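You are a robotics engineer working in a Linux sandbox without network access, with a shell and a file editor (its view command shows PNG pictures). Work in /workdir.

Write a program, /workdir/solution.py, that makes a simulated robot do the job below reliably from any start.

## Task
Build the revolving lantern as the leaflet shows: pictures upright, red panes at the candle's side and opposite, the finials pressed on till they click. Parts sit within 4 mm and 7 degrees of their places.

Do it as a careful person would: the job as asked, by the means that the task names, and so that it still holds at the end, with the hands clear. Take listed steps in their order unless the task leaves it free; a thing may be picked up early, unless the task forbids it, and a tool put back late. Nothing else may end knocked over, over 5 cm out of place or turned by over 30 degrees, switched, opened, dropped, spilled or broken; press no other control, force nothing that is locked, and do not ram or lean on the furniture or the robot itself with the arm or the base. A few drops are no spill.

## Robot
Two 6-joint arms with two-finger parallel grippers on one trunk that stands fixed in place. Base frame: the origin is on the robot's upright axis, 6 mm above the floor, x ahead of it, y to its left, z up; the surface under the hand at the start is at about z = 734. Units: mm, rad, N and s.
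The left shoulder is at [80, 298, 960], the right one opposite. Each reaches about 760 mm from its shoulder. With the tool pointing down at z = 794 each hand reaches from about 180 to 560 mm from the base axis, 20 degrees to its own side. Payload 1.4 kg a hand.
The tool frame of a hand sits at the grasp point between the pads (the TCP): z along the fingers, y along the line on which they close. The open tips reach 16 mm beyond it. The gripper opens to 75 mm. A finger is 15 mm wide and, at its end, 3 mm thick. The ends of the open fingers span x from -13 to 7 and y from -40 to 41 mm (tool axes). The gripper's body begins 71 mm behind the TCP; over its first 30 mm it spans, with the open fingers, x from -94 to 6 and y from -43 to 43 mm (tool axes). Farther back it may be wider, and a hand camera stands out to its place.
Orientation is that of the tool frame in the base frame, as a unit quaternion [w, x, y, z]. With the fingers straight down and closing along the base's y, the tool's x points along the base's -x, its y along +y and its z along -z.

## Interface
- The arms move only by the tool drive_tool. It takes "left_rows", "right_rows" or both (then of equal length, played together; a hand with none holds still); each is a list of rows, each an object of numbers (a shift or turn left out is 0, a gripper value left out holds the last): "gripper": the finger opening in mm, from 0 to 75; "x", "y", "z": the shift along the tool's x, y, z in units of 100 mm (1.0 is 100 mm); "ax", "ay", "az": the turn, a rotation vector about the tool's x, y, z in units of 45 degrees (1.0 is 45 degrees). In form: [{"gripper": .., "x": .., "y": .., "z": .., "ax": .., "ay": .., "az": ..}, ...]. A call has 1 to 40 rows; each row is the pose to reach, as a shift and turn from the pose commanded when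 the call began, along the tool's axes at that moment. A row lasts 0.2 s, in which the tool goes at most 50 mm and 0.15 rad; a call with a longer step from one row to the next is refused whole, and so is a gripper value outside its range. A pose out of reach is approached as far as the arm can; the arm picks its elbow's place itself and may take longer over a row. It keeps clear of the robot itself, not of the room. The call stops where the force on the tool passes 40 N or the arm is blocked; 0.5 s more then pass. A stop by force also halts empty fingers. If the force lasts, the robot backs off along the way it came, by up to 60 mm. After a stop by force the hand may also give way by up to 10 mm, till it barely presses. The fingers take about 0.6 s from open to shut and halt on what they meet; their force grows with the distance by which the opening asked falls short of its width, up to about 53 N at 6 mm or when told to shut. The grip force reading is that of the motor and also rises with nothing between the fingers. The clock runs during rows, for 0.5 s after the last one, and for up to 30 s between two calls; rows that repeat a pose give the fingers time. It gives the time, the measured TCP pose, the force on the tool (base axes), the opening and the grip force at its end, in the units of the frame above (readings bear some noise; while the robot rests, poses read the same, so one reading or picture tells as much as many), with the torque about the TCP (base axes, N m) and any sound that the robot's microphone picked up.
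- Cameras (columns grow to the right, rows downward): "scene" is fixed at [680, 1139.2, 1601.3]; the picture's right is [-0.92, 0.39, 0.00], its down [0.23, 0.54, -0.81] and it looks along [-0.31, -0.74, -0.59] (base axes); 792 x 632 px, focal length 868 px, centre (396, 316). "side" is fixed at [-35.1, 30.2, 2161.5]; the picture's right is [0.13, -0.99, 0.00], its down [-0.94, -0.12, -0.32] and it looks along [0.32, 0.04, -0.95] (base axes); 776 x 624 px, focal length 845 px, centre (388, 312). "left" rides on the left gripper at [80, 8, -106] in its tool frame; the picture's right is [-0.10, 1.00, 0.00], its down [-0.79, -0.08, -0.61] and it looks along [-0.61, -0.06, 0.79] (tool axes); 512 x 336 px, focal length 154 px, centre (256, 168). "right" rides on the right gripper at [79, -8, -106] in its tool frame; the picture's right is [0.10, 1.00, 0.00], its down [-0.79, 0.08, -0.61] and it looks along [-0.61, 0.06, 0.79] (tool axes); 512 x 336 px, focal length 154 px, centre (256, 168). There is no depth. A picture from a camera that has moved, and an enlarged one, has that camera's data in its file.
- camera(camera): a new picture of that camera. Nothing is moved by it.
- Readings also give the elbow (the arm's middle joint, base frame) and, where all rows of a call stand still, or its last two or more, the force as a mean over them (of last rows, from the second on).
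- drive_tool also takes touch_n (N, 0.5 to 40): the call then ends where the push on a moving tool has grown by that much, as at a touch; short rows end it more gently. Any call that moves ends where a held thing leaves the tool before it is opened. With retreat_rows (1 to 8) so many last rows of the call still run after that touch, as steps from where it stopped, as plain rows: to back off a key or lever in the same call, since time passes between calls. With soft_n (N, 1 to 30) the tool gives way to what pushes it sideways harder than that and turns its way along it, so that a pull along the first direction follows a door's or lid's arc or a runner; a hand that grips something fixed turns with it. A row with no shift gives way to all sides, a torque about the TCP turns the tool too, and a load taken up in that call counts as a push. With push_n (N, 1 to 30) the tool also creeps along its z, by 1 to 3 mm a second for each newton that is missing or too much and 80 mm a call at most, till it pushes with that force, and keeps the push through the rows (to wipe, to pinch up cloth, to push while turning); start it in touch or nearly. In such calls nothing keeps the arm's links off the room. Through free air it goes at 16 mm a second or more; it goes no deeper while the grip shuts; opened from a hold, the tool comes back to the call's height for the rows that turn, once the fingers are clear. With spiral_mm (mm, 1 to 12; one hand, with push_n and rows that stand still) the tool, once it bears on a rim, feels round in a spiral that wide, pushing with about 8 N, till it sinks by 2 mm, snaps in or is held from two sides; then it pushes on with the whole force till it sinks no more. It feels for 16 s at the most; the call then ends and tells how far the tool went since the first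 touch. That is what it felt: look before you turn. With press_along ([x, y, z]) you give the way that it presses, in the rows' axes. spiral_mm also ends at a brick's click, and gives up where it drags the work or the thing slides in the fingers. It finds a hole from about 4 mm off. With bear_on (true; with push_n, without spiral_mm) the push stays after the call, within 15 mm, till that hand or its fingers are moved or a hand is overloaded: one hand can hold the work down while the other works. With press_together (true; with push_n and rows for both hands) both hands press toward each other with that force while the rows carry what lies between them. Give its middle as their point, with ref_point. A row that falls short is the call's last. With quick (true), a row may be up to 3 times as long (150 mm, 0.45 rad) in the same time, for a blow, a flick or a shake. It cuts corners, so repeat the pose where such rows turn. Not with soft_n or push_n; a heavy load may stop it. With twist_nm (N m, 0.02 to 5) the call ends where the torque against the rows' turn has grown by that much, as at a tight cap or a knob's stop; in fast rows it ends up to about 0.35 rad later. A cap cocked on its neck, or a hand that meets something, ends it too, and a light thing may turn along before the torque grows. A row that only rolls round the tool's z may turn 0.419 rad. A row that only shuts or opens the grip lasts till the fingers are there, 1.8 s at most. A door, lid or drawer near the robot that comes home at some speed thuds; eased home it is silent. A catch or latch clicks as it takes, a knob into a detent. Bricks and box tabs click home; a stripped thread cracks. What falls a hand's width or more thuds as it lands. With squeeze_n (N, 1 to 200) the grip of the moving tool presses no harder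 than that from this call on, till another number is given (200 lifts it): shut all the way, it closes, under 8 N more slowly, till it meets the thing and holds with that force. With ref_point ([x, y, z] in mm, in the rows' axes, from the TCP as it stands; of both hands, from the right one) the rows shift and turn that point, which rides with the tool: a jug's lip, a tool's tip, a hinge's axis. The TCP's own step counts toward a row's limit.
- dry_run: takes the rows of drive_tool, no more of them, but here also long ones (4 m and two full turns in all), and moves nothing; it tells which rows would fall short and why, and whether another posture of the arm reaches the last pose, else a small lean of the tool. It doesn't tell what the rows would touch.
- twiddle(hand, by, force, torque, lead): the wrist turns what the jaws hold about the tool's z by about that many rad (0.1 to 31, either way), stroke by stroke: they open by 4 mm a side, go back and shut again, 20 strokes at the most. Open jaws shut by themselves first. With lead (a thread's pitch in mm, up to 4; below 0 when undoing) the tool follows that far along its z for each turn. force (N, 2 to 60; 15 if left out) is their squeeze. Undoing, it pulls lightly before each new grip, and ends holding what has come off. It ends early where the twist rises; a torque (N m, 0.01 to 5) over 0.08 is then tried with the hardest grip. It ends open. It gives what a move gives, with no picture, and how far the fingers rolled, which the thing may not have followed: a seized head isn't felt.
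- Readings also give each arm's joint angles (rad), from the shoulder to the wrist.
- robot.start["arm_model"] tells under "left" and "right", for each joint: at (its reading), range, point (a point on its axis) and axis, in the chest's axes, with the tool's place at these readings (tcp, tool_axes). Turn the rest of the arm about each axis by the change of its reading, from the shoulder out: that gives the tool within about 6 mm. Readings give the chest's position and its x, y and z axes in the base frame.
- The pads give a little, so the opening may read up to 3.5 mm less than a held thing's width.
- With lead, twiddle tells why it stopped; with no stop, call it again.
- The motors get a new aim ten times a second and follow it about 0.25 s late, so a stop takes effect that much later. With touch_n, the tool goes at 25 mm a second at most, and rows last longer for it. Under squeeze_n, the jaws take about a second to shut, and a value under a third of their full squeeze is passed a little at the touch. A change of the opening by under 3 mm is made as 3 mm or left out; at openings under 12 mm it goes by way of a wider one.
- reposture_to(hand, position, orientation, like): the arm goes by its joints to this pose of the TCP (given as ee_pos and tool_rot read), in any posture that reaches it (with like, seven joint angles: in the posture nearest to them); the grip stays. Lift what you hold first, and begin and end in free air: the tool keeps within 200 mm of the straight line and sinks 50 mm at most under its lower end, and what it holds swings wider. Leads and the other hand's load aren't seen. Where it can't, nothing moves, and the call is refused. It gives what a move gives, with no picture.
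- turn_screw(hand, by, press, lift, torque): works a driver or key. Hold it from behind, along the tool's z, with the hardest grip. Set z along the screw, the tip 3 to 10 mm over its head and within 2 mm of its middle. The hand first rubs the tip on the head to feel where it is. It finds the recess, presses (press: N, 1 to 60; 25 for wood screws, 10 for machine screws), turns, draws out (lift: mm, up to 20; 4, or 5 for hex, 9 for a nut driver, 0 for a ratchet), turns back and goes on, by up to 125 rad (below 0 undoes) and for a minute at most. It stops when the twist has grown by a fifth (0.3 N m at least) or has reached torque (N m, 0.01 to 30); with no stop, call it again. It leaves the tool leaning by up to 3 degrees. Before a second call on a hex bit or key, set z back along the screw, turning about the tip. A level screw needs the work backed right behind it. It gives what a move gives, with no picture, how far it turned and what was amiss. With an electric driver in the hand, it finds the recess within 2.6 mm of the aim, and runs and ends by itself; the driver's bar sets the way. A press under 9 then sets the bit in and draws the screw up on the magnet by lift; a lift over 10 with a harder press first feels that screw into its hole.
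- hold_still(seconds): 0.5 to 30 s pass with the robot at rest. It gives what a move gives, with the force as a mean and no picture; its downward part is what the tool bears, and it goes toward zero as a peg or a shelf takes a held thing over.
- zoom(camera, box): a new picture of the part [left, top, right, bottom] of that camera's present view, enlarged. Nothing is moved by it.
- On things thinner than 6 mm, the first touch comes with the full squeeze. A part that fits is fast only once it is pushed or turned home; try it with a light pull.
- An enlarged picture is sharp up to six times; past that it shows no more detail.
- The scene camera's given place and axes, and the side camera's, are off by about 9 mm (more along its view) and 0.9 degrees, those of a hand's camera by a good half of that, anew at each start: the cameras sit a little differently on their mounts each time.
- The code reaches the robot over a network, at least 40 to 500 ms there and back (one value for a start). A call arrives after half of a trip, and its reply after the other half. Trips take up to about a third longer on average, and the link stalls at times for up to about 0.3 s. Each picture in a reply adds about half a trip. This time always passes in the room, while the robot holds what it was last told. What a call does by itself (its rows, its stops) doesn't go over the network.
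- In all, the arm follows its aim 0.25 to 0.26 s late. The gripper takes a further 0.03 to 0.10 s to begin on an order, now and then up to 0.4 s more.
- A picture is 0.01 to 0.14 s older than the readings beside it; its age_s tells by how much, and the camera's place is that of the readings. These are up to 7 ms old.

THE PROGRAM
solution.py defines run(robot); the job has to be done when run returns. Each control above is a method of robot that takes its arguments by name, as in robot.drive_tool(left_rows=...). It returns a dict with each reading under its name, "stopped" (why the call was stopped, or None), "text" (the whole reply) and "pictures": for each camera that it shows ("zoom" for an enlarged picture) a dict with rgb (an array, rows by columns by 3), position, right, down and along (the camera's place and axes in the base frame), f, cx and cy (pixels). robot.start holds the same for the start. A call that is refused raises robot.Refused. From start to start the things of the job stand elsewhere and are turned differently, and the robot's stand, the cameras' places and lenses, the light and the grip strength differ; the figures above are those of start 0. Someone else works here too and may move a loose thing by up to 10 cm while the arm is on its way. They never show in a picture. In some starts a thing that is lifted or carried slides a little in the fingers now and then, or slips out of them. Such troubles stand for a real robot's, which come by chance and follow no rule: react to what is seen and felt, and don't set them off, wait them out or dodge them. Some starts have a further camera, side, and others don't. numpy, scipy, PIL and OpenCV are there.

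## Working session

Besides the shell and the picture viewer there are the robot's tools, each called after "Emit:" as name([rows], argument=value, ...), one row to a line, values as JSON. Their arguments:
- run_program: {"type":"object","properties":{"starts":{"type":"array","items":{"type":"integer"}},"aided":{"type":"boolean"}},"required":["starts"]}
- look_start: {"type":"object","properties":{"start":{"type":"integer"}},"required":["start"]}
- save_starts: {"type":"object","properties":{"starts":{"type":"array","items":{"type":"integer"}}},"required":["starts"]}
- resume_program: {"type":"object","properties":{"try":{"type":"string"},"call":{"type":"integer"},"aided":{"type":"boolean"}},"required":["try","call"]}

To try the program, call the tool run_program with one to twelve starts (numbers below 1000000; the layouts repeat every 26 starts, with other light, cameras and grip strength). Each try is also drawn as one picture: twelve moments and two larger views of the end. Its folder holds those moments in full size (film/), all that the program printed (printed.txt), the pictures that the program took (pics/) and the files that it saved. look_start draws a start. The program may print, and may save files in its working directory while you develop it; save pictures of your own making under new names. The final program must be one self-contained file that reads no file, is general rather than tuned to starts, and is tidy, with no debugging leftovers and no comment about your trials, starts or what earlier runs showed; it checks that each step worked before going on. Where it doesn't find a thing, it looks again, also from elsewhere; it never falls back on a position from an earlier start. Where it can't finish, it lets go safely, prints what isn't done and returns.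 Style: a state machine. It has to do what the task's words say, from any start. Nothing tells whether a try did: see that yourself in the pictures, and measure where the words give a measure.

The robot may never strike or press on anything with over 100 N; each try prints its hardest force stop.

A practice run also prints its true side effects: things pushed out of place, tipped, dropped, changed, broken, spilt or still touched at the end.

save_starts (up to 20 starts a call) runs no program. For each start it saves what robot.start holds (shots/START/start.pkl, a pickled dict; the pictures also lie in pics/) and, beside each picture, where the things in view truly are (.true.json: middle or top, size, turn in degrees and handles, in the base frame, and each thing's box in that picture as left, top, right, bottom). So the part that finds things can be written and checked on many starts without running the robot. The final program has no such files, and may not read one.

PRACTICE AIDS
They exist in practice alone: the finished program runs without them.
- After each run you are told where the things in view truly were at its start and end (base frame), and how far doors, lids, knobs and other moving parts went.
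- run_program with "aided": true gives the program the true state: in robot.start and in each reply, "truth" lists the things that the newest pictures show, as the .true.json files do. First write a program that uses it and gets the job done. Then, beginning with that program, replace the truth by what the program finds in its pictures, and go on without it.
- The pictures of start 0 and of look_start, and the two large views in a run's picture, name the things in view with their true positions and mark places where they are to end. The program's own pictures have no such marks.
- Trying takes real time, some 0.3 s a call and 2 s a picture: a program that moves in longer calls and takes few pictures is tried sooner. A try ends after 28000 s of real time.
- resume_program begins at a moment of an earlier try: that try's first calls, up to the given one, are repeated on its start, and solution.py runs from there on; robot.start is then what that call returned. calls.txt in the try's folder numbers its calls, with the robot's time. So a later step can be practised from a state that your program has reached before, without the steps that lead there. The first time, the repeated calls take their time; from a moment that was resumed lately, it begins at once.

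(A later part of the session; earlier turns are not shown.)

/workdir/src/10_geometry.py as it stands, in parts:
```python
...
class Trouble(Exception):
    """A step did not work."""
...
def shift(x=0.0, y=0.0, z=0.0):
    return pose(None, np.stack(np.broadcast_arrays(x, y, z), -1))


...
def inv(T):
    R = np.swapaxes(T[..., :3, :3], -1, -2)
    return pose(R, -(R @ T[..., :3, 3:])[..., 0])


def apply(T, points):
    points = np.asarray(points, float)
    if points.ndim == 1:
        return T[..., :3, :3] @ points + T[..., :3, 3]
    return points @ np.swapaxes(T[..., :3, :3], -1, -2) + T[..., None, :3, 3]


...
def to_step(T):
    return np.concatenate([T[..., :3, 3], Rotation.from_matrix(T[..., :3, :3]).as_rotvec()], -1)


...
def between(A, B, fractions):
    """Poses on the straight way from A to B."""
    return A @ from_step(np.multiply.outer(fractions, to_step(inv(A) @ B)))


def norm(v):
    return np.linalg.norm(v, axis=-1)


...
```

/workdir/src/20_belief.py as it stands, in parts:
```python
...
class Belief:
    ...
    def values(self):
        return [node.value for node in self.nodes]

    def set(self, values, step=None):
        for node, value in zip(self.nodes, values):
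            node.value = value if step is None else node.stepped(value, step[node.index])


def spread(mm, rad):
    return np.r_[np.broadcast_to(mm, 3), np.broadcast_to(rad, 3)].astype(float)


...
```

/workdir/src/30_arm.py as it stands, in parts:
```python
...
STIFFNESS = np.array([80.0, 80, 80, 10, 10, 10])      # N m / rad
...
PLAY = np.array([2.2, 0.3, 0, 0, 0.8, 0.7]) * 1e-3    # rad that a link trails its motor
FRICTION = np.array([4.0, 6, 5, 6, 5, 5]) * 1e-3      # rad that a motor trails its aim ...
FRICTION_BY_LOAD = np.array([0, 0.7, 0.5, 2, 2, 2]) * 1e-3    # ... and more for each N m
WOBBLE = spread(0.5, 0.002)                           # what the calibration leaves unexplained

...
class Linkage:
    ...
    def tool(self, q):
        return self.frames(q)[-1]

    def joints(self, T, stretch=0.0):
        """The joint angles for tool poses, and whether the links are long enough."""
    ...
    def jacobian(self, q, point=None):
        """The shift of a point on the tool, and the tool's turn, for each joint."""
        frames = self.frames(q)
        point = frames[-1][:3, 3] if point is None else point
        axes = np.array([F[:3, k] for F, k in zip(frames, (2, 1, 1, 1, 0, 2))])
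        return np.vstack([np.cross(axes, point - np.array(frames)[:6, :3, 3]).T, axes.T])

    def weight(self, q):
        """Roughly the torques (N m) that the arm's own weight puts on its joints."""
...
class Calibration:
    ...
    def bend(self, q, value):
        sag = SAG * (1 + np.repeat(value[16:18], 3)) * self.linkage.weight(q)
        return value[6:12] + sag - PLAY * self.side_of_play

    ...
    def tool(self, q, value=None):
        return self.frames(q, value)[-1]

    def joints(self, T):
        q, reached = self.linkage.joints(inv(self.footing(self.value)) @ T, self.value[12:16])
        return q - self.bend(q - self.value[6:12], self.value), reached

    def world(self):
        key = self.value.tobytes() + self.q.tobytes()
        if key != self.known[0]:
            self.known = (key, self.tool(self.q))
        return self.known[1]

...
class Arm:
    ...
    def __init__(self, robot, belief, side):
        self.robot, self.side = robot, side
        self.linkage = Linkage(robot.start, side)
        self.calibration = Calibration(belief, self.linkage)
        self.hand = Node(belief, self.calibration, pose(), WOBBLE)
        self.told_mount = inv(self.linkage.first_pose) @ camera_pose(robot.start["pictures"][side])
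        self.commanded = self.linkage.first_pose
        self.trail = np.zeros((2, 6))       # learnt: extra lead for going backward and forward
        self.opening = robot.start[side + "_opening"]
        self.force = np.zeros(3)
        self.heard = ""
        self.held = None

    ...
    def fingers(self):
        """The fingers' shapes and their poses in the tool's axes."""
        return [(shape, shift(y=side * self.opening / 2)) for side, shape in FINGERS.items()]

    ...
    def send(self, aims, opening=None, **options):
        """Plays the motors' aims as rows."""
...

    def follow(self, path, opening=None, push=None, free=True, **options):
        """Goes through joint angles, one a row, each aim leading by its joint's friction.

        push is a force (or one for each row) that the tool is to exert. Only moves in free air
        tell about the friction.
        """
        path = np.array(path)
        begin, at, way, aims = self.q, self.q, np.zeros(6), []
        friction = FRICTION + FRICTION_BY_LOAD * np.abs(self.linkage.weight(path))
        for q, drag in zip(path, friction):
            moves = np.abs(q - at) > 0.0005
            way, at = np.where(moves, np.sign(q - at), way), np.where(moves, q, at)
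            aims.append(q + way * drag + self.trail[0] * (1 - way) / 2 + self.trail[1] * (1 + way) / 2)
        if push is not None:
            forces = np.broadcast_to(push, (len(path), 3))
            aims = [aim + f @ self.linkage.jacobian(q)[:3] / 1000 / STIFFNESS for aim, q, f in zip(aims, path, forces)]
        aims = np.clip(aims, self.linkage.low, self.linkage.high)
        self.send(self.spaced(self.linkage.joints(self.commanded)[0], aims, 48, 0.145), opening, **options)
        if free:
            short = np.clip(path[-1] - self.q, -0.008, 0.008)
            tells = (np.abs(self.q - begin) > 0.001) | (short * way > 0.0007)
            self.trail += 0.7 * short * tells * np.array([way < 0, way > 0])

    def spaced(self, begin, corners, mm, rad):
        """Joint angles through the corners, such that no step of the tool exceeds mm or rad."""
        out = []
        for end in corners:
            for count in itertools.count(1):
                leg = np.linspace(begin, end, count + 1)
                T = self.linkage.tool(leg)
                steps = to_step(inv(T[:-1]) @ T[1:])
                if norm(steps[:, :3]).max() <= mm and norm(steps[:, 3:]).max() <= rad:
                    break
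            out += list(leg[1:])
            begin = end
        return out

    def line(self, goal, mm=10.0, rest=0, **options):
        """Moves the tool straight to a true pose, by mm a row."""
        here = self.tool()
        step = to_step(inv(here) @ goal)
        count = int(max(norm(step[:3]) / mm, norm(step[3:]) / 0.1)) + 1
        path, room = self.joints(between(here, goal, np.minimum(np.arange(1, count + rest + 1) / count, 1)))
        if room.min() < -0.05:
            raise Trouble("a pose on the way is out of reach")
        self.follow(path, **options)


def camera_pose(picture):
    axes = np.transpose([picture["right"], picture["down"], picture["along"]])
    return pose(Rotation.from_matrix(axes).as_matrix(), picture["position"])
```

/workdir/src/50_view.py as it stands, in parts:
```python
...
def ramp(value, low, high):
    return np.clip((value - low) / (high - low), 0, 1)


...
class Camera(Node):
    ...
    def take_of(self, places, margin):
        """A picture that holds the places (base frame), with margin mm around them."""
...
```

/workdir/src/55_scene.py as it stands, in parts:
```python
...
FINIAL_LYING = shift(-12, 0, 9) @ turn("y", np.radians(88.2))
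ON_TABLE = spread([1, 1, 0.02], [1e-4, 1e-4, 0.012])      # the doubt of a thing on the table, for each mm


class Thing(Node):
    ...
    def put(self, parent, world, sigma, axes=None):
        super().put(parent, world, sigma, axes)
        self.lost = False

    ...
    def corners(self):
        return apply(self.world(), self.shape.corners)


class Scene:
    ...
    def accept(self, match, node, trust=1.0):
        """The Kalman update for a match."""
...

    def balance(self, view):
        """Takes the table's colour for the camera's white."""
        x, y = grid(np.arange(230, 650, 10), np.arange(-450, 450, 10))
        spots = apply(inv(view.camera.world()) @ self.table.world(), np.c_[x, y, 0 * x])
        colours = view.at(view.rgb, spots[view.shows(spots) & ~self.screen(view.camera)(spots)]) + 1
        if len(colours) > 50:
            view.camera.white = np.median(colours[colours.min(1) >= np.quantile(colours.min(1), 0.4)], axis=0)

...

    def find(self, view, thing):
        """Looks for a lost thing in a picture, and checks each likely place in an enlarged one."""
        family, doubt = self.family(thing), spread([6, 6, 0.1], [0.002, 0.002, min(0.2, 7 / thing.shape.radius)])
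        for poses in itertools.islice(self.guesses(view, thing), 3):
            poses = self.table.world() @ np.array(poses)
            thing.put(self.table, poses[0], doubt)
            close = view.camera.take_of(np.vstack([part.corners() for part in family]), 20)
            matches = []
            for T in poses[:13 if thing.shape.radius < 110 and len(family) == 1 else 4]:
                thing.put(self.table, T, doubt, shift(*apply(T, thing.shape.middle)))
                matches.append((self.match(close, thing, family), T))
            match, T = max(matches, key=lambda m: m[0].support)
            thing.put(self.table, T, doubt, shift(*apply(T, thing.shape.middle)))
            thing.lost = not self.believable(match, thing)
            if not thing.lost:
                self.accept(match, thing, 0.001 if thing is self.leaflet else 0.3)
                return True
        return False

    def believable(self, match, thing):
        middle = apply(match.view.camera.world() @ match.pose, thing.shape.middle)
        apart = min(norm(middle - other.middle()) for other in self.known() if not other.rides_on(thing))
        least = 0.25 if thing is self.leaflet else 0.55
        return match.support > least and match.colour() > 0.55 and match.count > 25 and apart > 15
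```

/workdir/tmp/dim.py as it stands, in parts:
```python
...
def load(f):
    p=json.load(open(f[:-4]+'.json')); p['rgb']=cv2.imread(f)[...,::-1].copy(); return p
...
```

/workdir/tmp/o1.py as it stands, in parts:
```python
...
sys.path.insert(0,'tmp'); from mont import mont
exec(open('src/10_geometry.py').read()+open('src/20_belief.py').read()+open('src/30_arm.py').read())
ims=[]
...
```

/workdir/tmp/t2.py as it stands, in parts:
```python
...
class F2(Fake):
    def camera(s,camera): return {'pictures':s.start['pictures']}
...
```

View /workdir/start0/pics/000_scene.png

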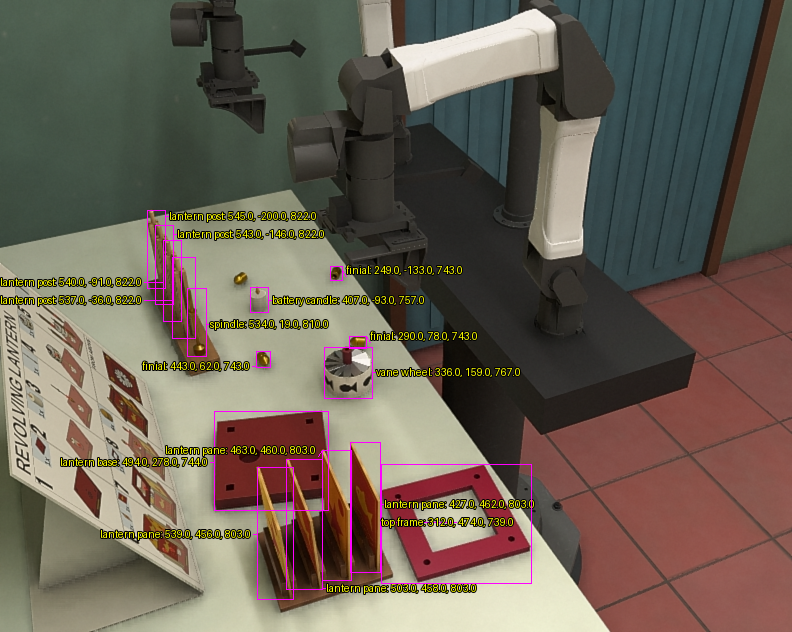

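```bash
cd /workdir
python3 - <<'EOF'
import json,glob
for s in range(26):
    tr=list({(t['name'],tuple(t['centre'])):t for f in glob.glob(f'shots/{s}/pics/*.true.json') for t in json.load(open(f))['things']}.values())
    g=lambda n:[t for t in tr if t['name']==n]
    P=g('lantern pane'); 
    print(s,'base',g('lantern base')[0]['centre'][:2],g('lantern base')[0]['yaw'],'panes',[round(sum(p['centre'][k] for p in P)/len(P)) for k in (0,1)],P[0]['yaw'],max(p['tilt'] for p in P),'frame',g('top frame')[0]['centre'][:2],'spindle',g('spindle')[0]['centre'][:2],g('spindle')[0]['yaw'], set(t['name'] for t in tr)-{'lantern base','lantern pane','top frame','spindle','lantern post','finial','vane wheel','battery candle'} or '')
print(tr[0])
EOF
cat tmp/e7.py | head -40; head -c 900 runs/009_start12/calls.txt
```

```text
0 base [494.0, 278.0] 75.0 panes [483, 459] -93.0 2 frame [312.0, 474.0] spindle [534.0, 19.0] -87.0 
1 base [332.0, 230.0] -74.0 panes [483, 463] -65.0 2 frame [295.0, 412.0] spindle [606.0, 173.0] -80.0 
2 base [358.0, 146.0] -75.0 panes [488, 418] -83.0 2 frame [326.0, 338.0] spindle [538.0, 48.0] -76.0 
3 base [462.0, 169.0] -80.0 panes [629, 381] -118.0 2 frame [424.0, 422.0] spindle [523.0, -66.0] -94.0 
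4 base [458.0, -2.0] -71.0 panes [572, 308] -97.0 2 frame [370.0, 256.0] spindle [565.0, -173.0] -84.0 
5 base [386.0, 50.0] 154.0 panes [658, 366] -74.0 2 frame [444.0, 344.0] spindle [542.0, -120.0] -115.0 
6 base [502.0, 23.0] -178.0 panes [662, 260] -107.0 2 frame [453.0, 287.0] spindle [540.0, -215.0] -99.0 
7 base [539.0, 237.0] 38.0 panes [472, 458] -74.0 2 frame [330.0, 296.0] spindle [607.0, 103.0] -77.0 
8 base [313.0, 327.0] 100.0 panes [422, 560] -68.0 2 frame [231.0, 511.0] spindle [517.0, 129.0] -60.0 
9 base [443.0, 178.0] -96.0 panes [447, 503] -72.0 2 frame [286.0, 378.0] spindle [534.0, 18.0] -80.0 
10 base [364.0, 130.0] 177.0 panes [615, 355] -125.0 2 frame [385.0, 347.0] spindle [509.0, -82.0] -96.0 
11 base [490.0, 78.0] -92.0 panes [617, 318] -108.0 2 frame [382.0, 338.0] spindle [527.0, -66.0] -90.0 
12 base [454.0, 57.0] -56.0 panes [600, 341] -130.0 2 frame [388.0, 324.0] spindle [554.0, -126.0] -99.0 
13 base [319.0, 102.0] -87.0 panes [560, 362] -101.0 2 frame [384.0, 427.0] spindle [509.0, -16.0] -97.0 
14 base [457.0, 95.0] -91.0 panes [528, 321] -79.0 2 frame [332.0, 291.0] spindle [550.0, -65.0] -89.0 
15 base [473.0, 100.0] -167.0 panes [517, 286] -100.0 2 frame [309.0, 311.0] spindle [619.0, -35.0] -83.0 
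16 base [364.0, 109.0] 172.0 panes [486, 396] -97.0 2 frame [294.0, 369.0] spindle [430.0, -107.0] -69.0 
17 base [488.0, 76.0] -34.0 panes [737, 235] -91.0 2 frame [513.0, 337.0] spindle [592.0, -156.0] -114.0 
18 base [352.0, 212.0] 104.0 panes [400, 474] -62.0 2 frame [541.0, 247.0] spindle [570.0, 36.0] -48.0 
19 base [501.0, 114.0] -24.0 panes [668, 337] -129.0 2 frame [461.0, 386.0] spindle [512.0, -114.0] -98.0 
20 base [421.0, 71.0] 85.0 panes [640, 408] -100.0 2 frame [399.0, 338.0] spindle [497.0, -95.0] -94.0 
21 base [464.0, 26.0] 7.0 panes [545, 337] -73.0 2 frame [322.0, 224.0] spindle [531.0, -107.0] -83.0 
22 base [444.0, 162.0] 100.0 panes [502, 450] -58.0 2 frame [299.0, 474.0] spindle [543.0, -44.0] -68.0 
23 base [426.0, 145.0] -124.0 panes [546, 391] -77.0 2 frame [355.0, 350.0] spindle [620.0, 13.0] -95.0 
24 base [510.0, -48.0] -108.0 panes [584, 176] -110.0 2 frame [411.0, 228.0] spindle [526.0, -186.0] -104.0 
25 base [540.0, 88.0] 101.0 panes [676, 364] -89.0 2 frame [444.0, 360.0] spindle [485.0, -70.0] -92.0 
{'name': 'lantern base', 'centre': [540.0, 88.0, 757.0], 'size': [152.0, 152.0, 20.0], 'yaw': 101.0, 'tilt': 0, 'foot_top_z': [747.0, 767.0], 'box': [233, 166, 293, 215]}
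import pickle
def run(robot):
    out=[]; tr=robot.start['truth']; B=Belief()
    for s,y in (('left',600),('right',-600)):
        a=Arm(robot,B,s); a.follow([a.joints(shift(100,y,1080)@pointing(np.sign(y)*1.4,0))[0]])
    def mid(n): return np.mean([t['centre'] for t in tr if t['name']==n][:None if n in('lantern pane','lantern post') else 1],0)
    for cam in ('scene','side'):
        p=robot.start['pictures'][cam]; h,w=p['rgb'].shape[:2]
        out.append((cam,'all',robot.camera(camera=cam)['pictures'][cam]))
        for n,r in (('lantern pane',110),('lantern post',170),('battery candle',50),('spindle',85),('vane wheel',60),('lantern base',110)):
            c=apply(inv(camera_pose(p)),mid(n)); u=c[:2]/c[2]*p['f']+[p['cx'],p['cy']]; k=r/c[2]*p['f']*np.array([w/h,1]); u=np.clip(u,k,[w,h]-k)
            out.append((cam,n,robot.zoom(camera=cam,box=[int(x) for x in np.r_[u-k,u+k]])['pictures']['zoom']))
    pickle.dump((tr,out),open('log.pkl','wb'))
1 3.0 s drive_tool
2 3.9 s drive_tool
3 4.9 s drive_tool
4 5.7 s drive_tool
5 6.6 s drive_tool
6 7.4 s drive_tool
7 8.3 s drive_tool
8 9.1 s drive_tool
9 10.0 s drive_tool
10 10.8 s drive_tool
11 11.7 s drive_tool
12 12.6 s drive_tool
13 13.4 s drive_tool
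14 14.2 s drive_tool
15 15.1 s drive_tool
16 16.0 s drive_tool
17 16.8 s drive_tool
18 17.7 s drive_tool
19 18.6 s drive_tool
20 19.4 s drive_tool
21 20.3 s drive_tool
22 21.1 s drive_tool
23 22.0 s drive_tool
24 22.9 s drive_tool
25 24.1 s drive_tool
26 25.5 s drive_tool
27 26.7 s drive_tool
28 28.0 s drive_tool
29 29.3 s drive_tool
30 31.0 s drive_tool
31 32.6 s drive_tool
32 34.3 s drive_tool
33 36.0 s drive_tool
34 37.6 s drive_tool
35 40.1 s drive_tool
36 42.3 s drive_tool
37 44.6 s drive_tool
38 46.8 s drive_tool
39 49.1 s drive_tool
40 52.5 s drive_tool
41 56.0 s drive_tool
42 59.4 s drive_tool
43 62.9 s drive_tool
44 66.3 s driv
```

```bash
cd /workdir && python3 - <<'EOF'
import re
p='src/30_arm.py'; s=open(p).read()
s=s.replace('''FRICTION = np.array([4.0, 6, 5, 6, 5, 5]) * 1e-3      # rad that a motor trails its aim ...
FRICTION_BY_LOAD = np.array([0, 0.7, 0.5, 2, 2, 2]) * 1e-3    # ... and more for each N m
''','''FRICTION = np.array([3.5, 6, 4.3, 2.5, 4.5, 4.7]) * 1e-3      # rad that a motor trails its aim ...
FRICTION_BY_LOAD = np.array([0, 0.7, 0.5, 1, 1, 1]) * 1e-3    # ... and more for each N m
RUN_UP = np.array([8, 8, 8, 12, 12, 12]) * 1e-3       # rad that a joint must slide to trail by just that
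''')
s=s.replace('''        self.trail = np.zeros((2, 6))       # learnt: extra lead for going backward and forward
''','')
a=s.index('    def follow('); b=s.index('    def spaced(')
s=s[:a]+'''    def follow(self, path, opening=None, push=0.0, **options):
        """Goes through joint angles, one a row, each aim leading by its joint's friction.

        push is the force (or one for each row) with which the tool is to press down.
        """
        path = np.array(path)
        at, way, aims = self.q, np.zeros(6), []
        friction = FRICTION + FRICTION_BY_LOAD * np.abs(self.linkage.weight(path))
        for q, drag, force in zip(path, friction, np.broadcast_to(push, len(path))):
            moves = np.abs(q - at) > 0.0005
            way, at = np.where(moves, np.sign(q - at), way), np.where(moves, q, at)
            levers = self.linkage.jacobian(q + self.calibration.bend(q, self.calibration.value))[2] if force else 0
            aims.append(q + way * drag - force * levers / 1000 / STIFFNESS)
        aims = np.clip(aims, self.linkage.low, self.linkage.high)
        self.send(self.spaced(self.linkage.joints(self.commanded)[0], aims, 48, 0.145), opening, **options)

'''+s[b:]
a=s.index('    def line('); b=s.index('def camera_pose')
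s=s[:a]+'''    def solve(self, poses):
        path, room = self.joints(poses)
        if room.min() < -0.05:
            raise Trouble(f"a pose is out of the {self.side} arm's reach")
        return path

    def glide(self, corners, opening=None):
        """Goes by the joints through the corners, slowing down at each."""
        path = [self.q]
        for end in corners:
            count = len(self.spaced(path[-1], [end], 42, 0.13))
            gone = np.cumsum([0.4, *np.ones(count - 1), 0.45, 0.15]) / count
            path += list(path[-1] + np.outer(gone, end - path[-1]))
        self.follow(path[1:], opening)

    def line(self, goal, mm=10.0, **options):
        """Moves the tool straight to a true pose, by mm a row."""
        step = to_step(inv(self.tool()) @ goal)
        count = int(max(norm(step[:3]) / mm, norm(step[3:]) / 0.1)) + 1
        self.follow(self.solve(between(self.tool(), goal, np.arange(1, count + 1) / count)), **options)

    def stroke(self, top, bottom, settled):
        """Goes up to one true pose and straight down to another, in a way that repeats well.

        Joints that the stroke hardly turns get a run-up, which ends at the fraction settled of the way.
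        """
        gone = np.linspace(0, 1, 9)
        path = self.solve(between(top, bottom, gone))
        travel = path[-1] - path[0]
        run_up = np.where(travel < -0.003, -1, 1) * np.maximum(RUN_UP - np.abs(travel) * settled, 0)
        path -= np.outer(ramp(gone, settled, 0), run_up)
        self.follow([*self.spaced(self.q, path[:1], 12, 0.1), *path])

    def press(self, force):
        """Presses down where the tool is, with a force that grows to so many N."""
        forces = np.r_[np.linspace(0, force, int(force / 3) + 2)[1:], force]
        self.follow([self.q] * len(forces), push=forces)

    def relax(self):
        """Aims the motors at where they are, so that the arm pushes on nothing."""
        self.follow([self.q])

    def grip(self, opening):
        self.send([self.linkage.joints(self.commanded)[0]], opening)


'''+s[b:]
open(p,'w').write(s)

p='src/55_scene.py'; s=open(p).read()
s=s.replace('''ON_TABLE = spread([1, 1, 0.02], [1e-4, 1e-4, 0.012])      # the doubt of a thing on the table, for each mm
''','''NUDGED = spread([10, 10, 0.1], [0.002, 0.002, 0.12])      # how a thing may have been pushed on the table
SLID = spread([5, 0.5, 5], [0.03, 0.12, 0.03])            # how it may have slid in the fingers, in the tool's axes
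UNSEATED = spread(3, 0.05)                                # how it may sit wrong in its seat
''')
a=s.index('    def balance(')
s=s[:a]+'''    def look(self, camera, things, places=None, margin=25):
        """Updates the things from one enlarged picture, by default of all of them; tells which it found."""
        view = camera.take_of(np.vstack([thing.corners() for thing in things]) if places is None else places, margin)
        return [self.observe(view, thing) for thing in things]

    def observe(self, view, thing):
        """Whether a thing is about where it is believed to be; None if the picture doesn't show that place."""
        match, cov = self.match(view, thing), self.belief.cov.copy()
        if match.count < 20:
            return None
        if match.support < 0.7 or match.surprise > 16:
            self.unsettle(thing)
            again = self.match(view, thing)
            if again.support > max(0.5, match.support + (0.08 if match.surprise < 16 else -0.02)):
                match = again
            else:
                self.belief.cov = cov
        found = bool(match.support > 0.45 and match.surprise < 25)
        if found:
            self.accept(match, thing, ramp(match.support, 0.4, 0.75) ** 2)
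        return found

    def unsettle(self, thing, share=1.0):
        """Allows for a thing having shifted on what carries it."""
        if thing.parent is self.table:
            thing.doubt(share * NUDGED)
        elif isinstance(thing.parent, Thing):
            thing.doubt(share * UNSEATED)
        else:
            thing.doubt(share * SLID, thing.parent.world())

    def look_at_fingers(self, arm):
        """The fingers' edges tell how the camera sits on the hand."""
        tips = np.vstack([apply(arm.tool() @ X, shape.points) for shape, X in arm.fingers()])
        match = self.match(arm.camera.take_of(tips, 10), arm.hand, bodies=arm.fingers())
        if match.support > 0.5:
            self.accept(match, arm.hand, 0.05)

'''+s[a:]
a=s.index('    def find('); b=s.index('    def believable(')
s=s[:a]+'''    def find(self, view, thing):
        """Looks for a lost thing in a picture, and checks each likely place in an enlarged one."""
        guesses = itertools.islice(self.guesses(view, thing), 3)
        return any(self.identify(view.camera, thing, self.table.world() @ np.array(poses)) for poses in guesses)

    def identify(self, camera, thing, poses):
        """Tries poses at one place on the table. The thing is lost if none of them fits."""
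        family, doubt = self.family(thing), spread([6, 6, 0.1], [0.002, 0.002, min(0.2, 7 / thing.shape.radius)])
        thing.put(self.table, poses[0], doubt)
        view, matches = camera.take_of(np.vstack([part.corners() for part in family]), 20), []
        for T in poses[:13 if thing.shape.radius < 110 and len(family) == 1 else 4]:
            thing.put(self.table, T, doubt, shift(*apply(T, thing.shape.middle)))
            matches.append((self.match(view, thing, family), T))
        match, T = max(matches, key=lambda m: m[0].support)
        thing.put(self.table, T, doubt, shift(*apply(T, thing.shape.middle)))
        thing.lost = not self.believable(match, thing)
        if not thing.lost:
            self.accept(match, thing, 0.001 if thing is self.leaflet else 0.3)
        return not thing.lost

'''+s[b:]
s=s.replace('''        least = 0.25 if thing is self.leaflet else 0.55
''','''        least = {"leaflet": 0.25, "finial": 0.68}.get(thing.name, 0.55)
''')
open(p,'w').write(s)
EOF
grep -n "def mean force\|mean" runs/009_start12/printed.txt | head -3; python3 - <<'EOF'
import pickle
st,log=pickle.load(open('/workdir/runs/005_start20/log.pkl','rb'))
print(log[0]['r']['text'][:1200]); print(list(log[0]['r'].keys())); print(list(log[0]['z'].keys()))
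EOF
```

```text
time_s: 1.7
left_ee_pos: [391.8, 116.6, 917.5]
left_tool_rot: [0.075, 0.286, 0.955, -0.022]
left_ft_force: [-1.6, 0.7, -0.2]
left_moment: [0.0, 0.01, -0.01]
left_opening: 74.9
left_gripper_force: 0.1
left_joint angles: [0.51, 0.452, 0.0, 1.503, 1.031, 1.56, -0.073]
left_elbow: [177.9, 233.9, 1197.2]
right_ee_pos: [274.7, -448.6, 963.6]
right_tool_rot: [-0.003, 0.0, 1.0, -0.005]
right_ft_force: [-0.3, -0.1, -0.1]
right_moment: [-0.02, 0.02, -0.03]
right_opening: 74.9
right_gripper_force: 0.0
right_joint angles: [-0.515, 0.103, 0.0, 1.784, 1.257, 1.583, -0.515]
right_elbow: [101.2, -322.9, 1223.1]
left joints allow a turn about the tool's z of: [1.92, -2.094]
chest position: [-0.2, -0.0, 960.1]
chest axes: [[1.0, 0.0, 0.0], [0.0, 1.0, 0.0], [0.0, 0.0, 1.0]]
['stopped', 'text', 'time_s', 'left_ee_pos', 'left_tool_rot', 'left_ft_force', 'left_moment', 'left_opening', 'left_gripper_force', 'left_joint angles', 'left_elbow', 'right_ee_pos', 'right_tool_rot', 'right_ft_force', 'right_moment', 'right_opening', 'right_gripper_force', 'right_joint angles', 'right_elbow', "left joints allow a turn about the tool's z of", 'chest position', 'chest axes', 'truth', 'pictures']
['stopped', 'text', '1.77 times; it has an f, cx and cy of its own', 'truth', 'pictures']
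```

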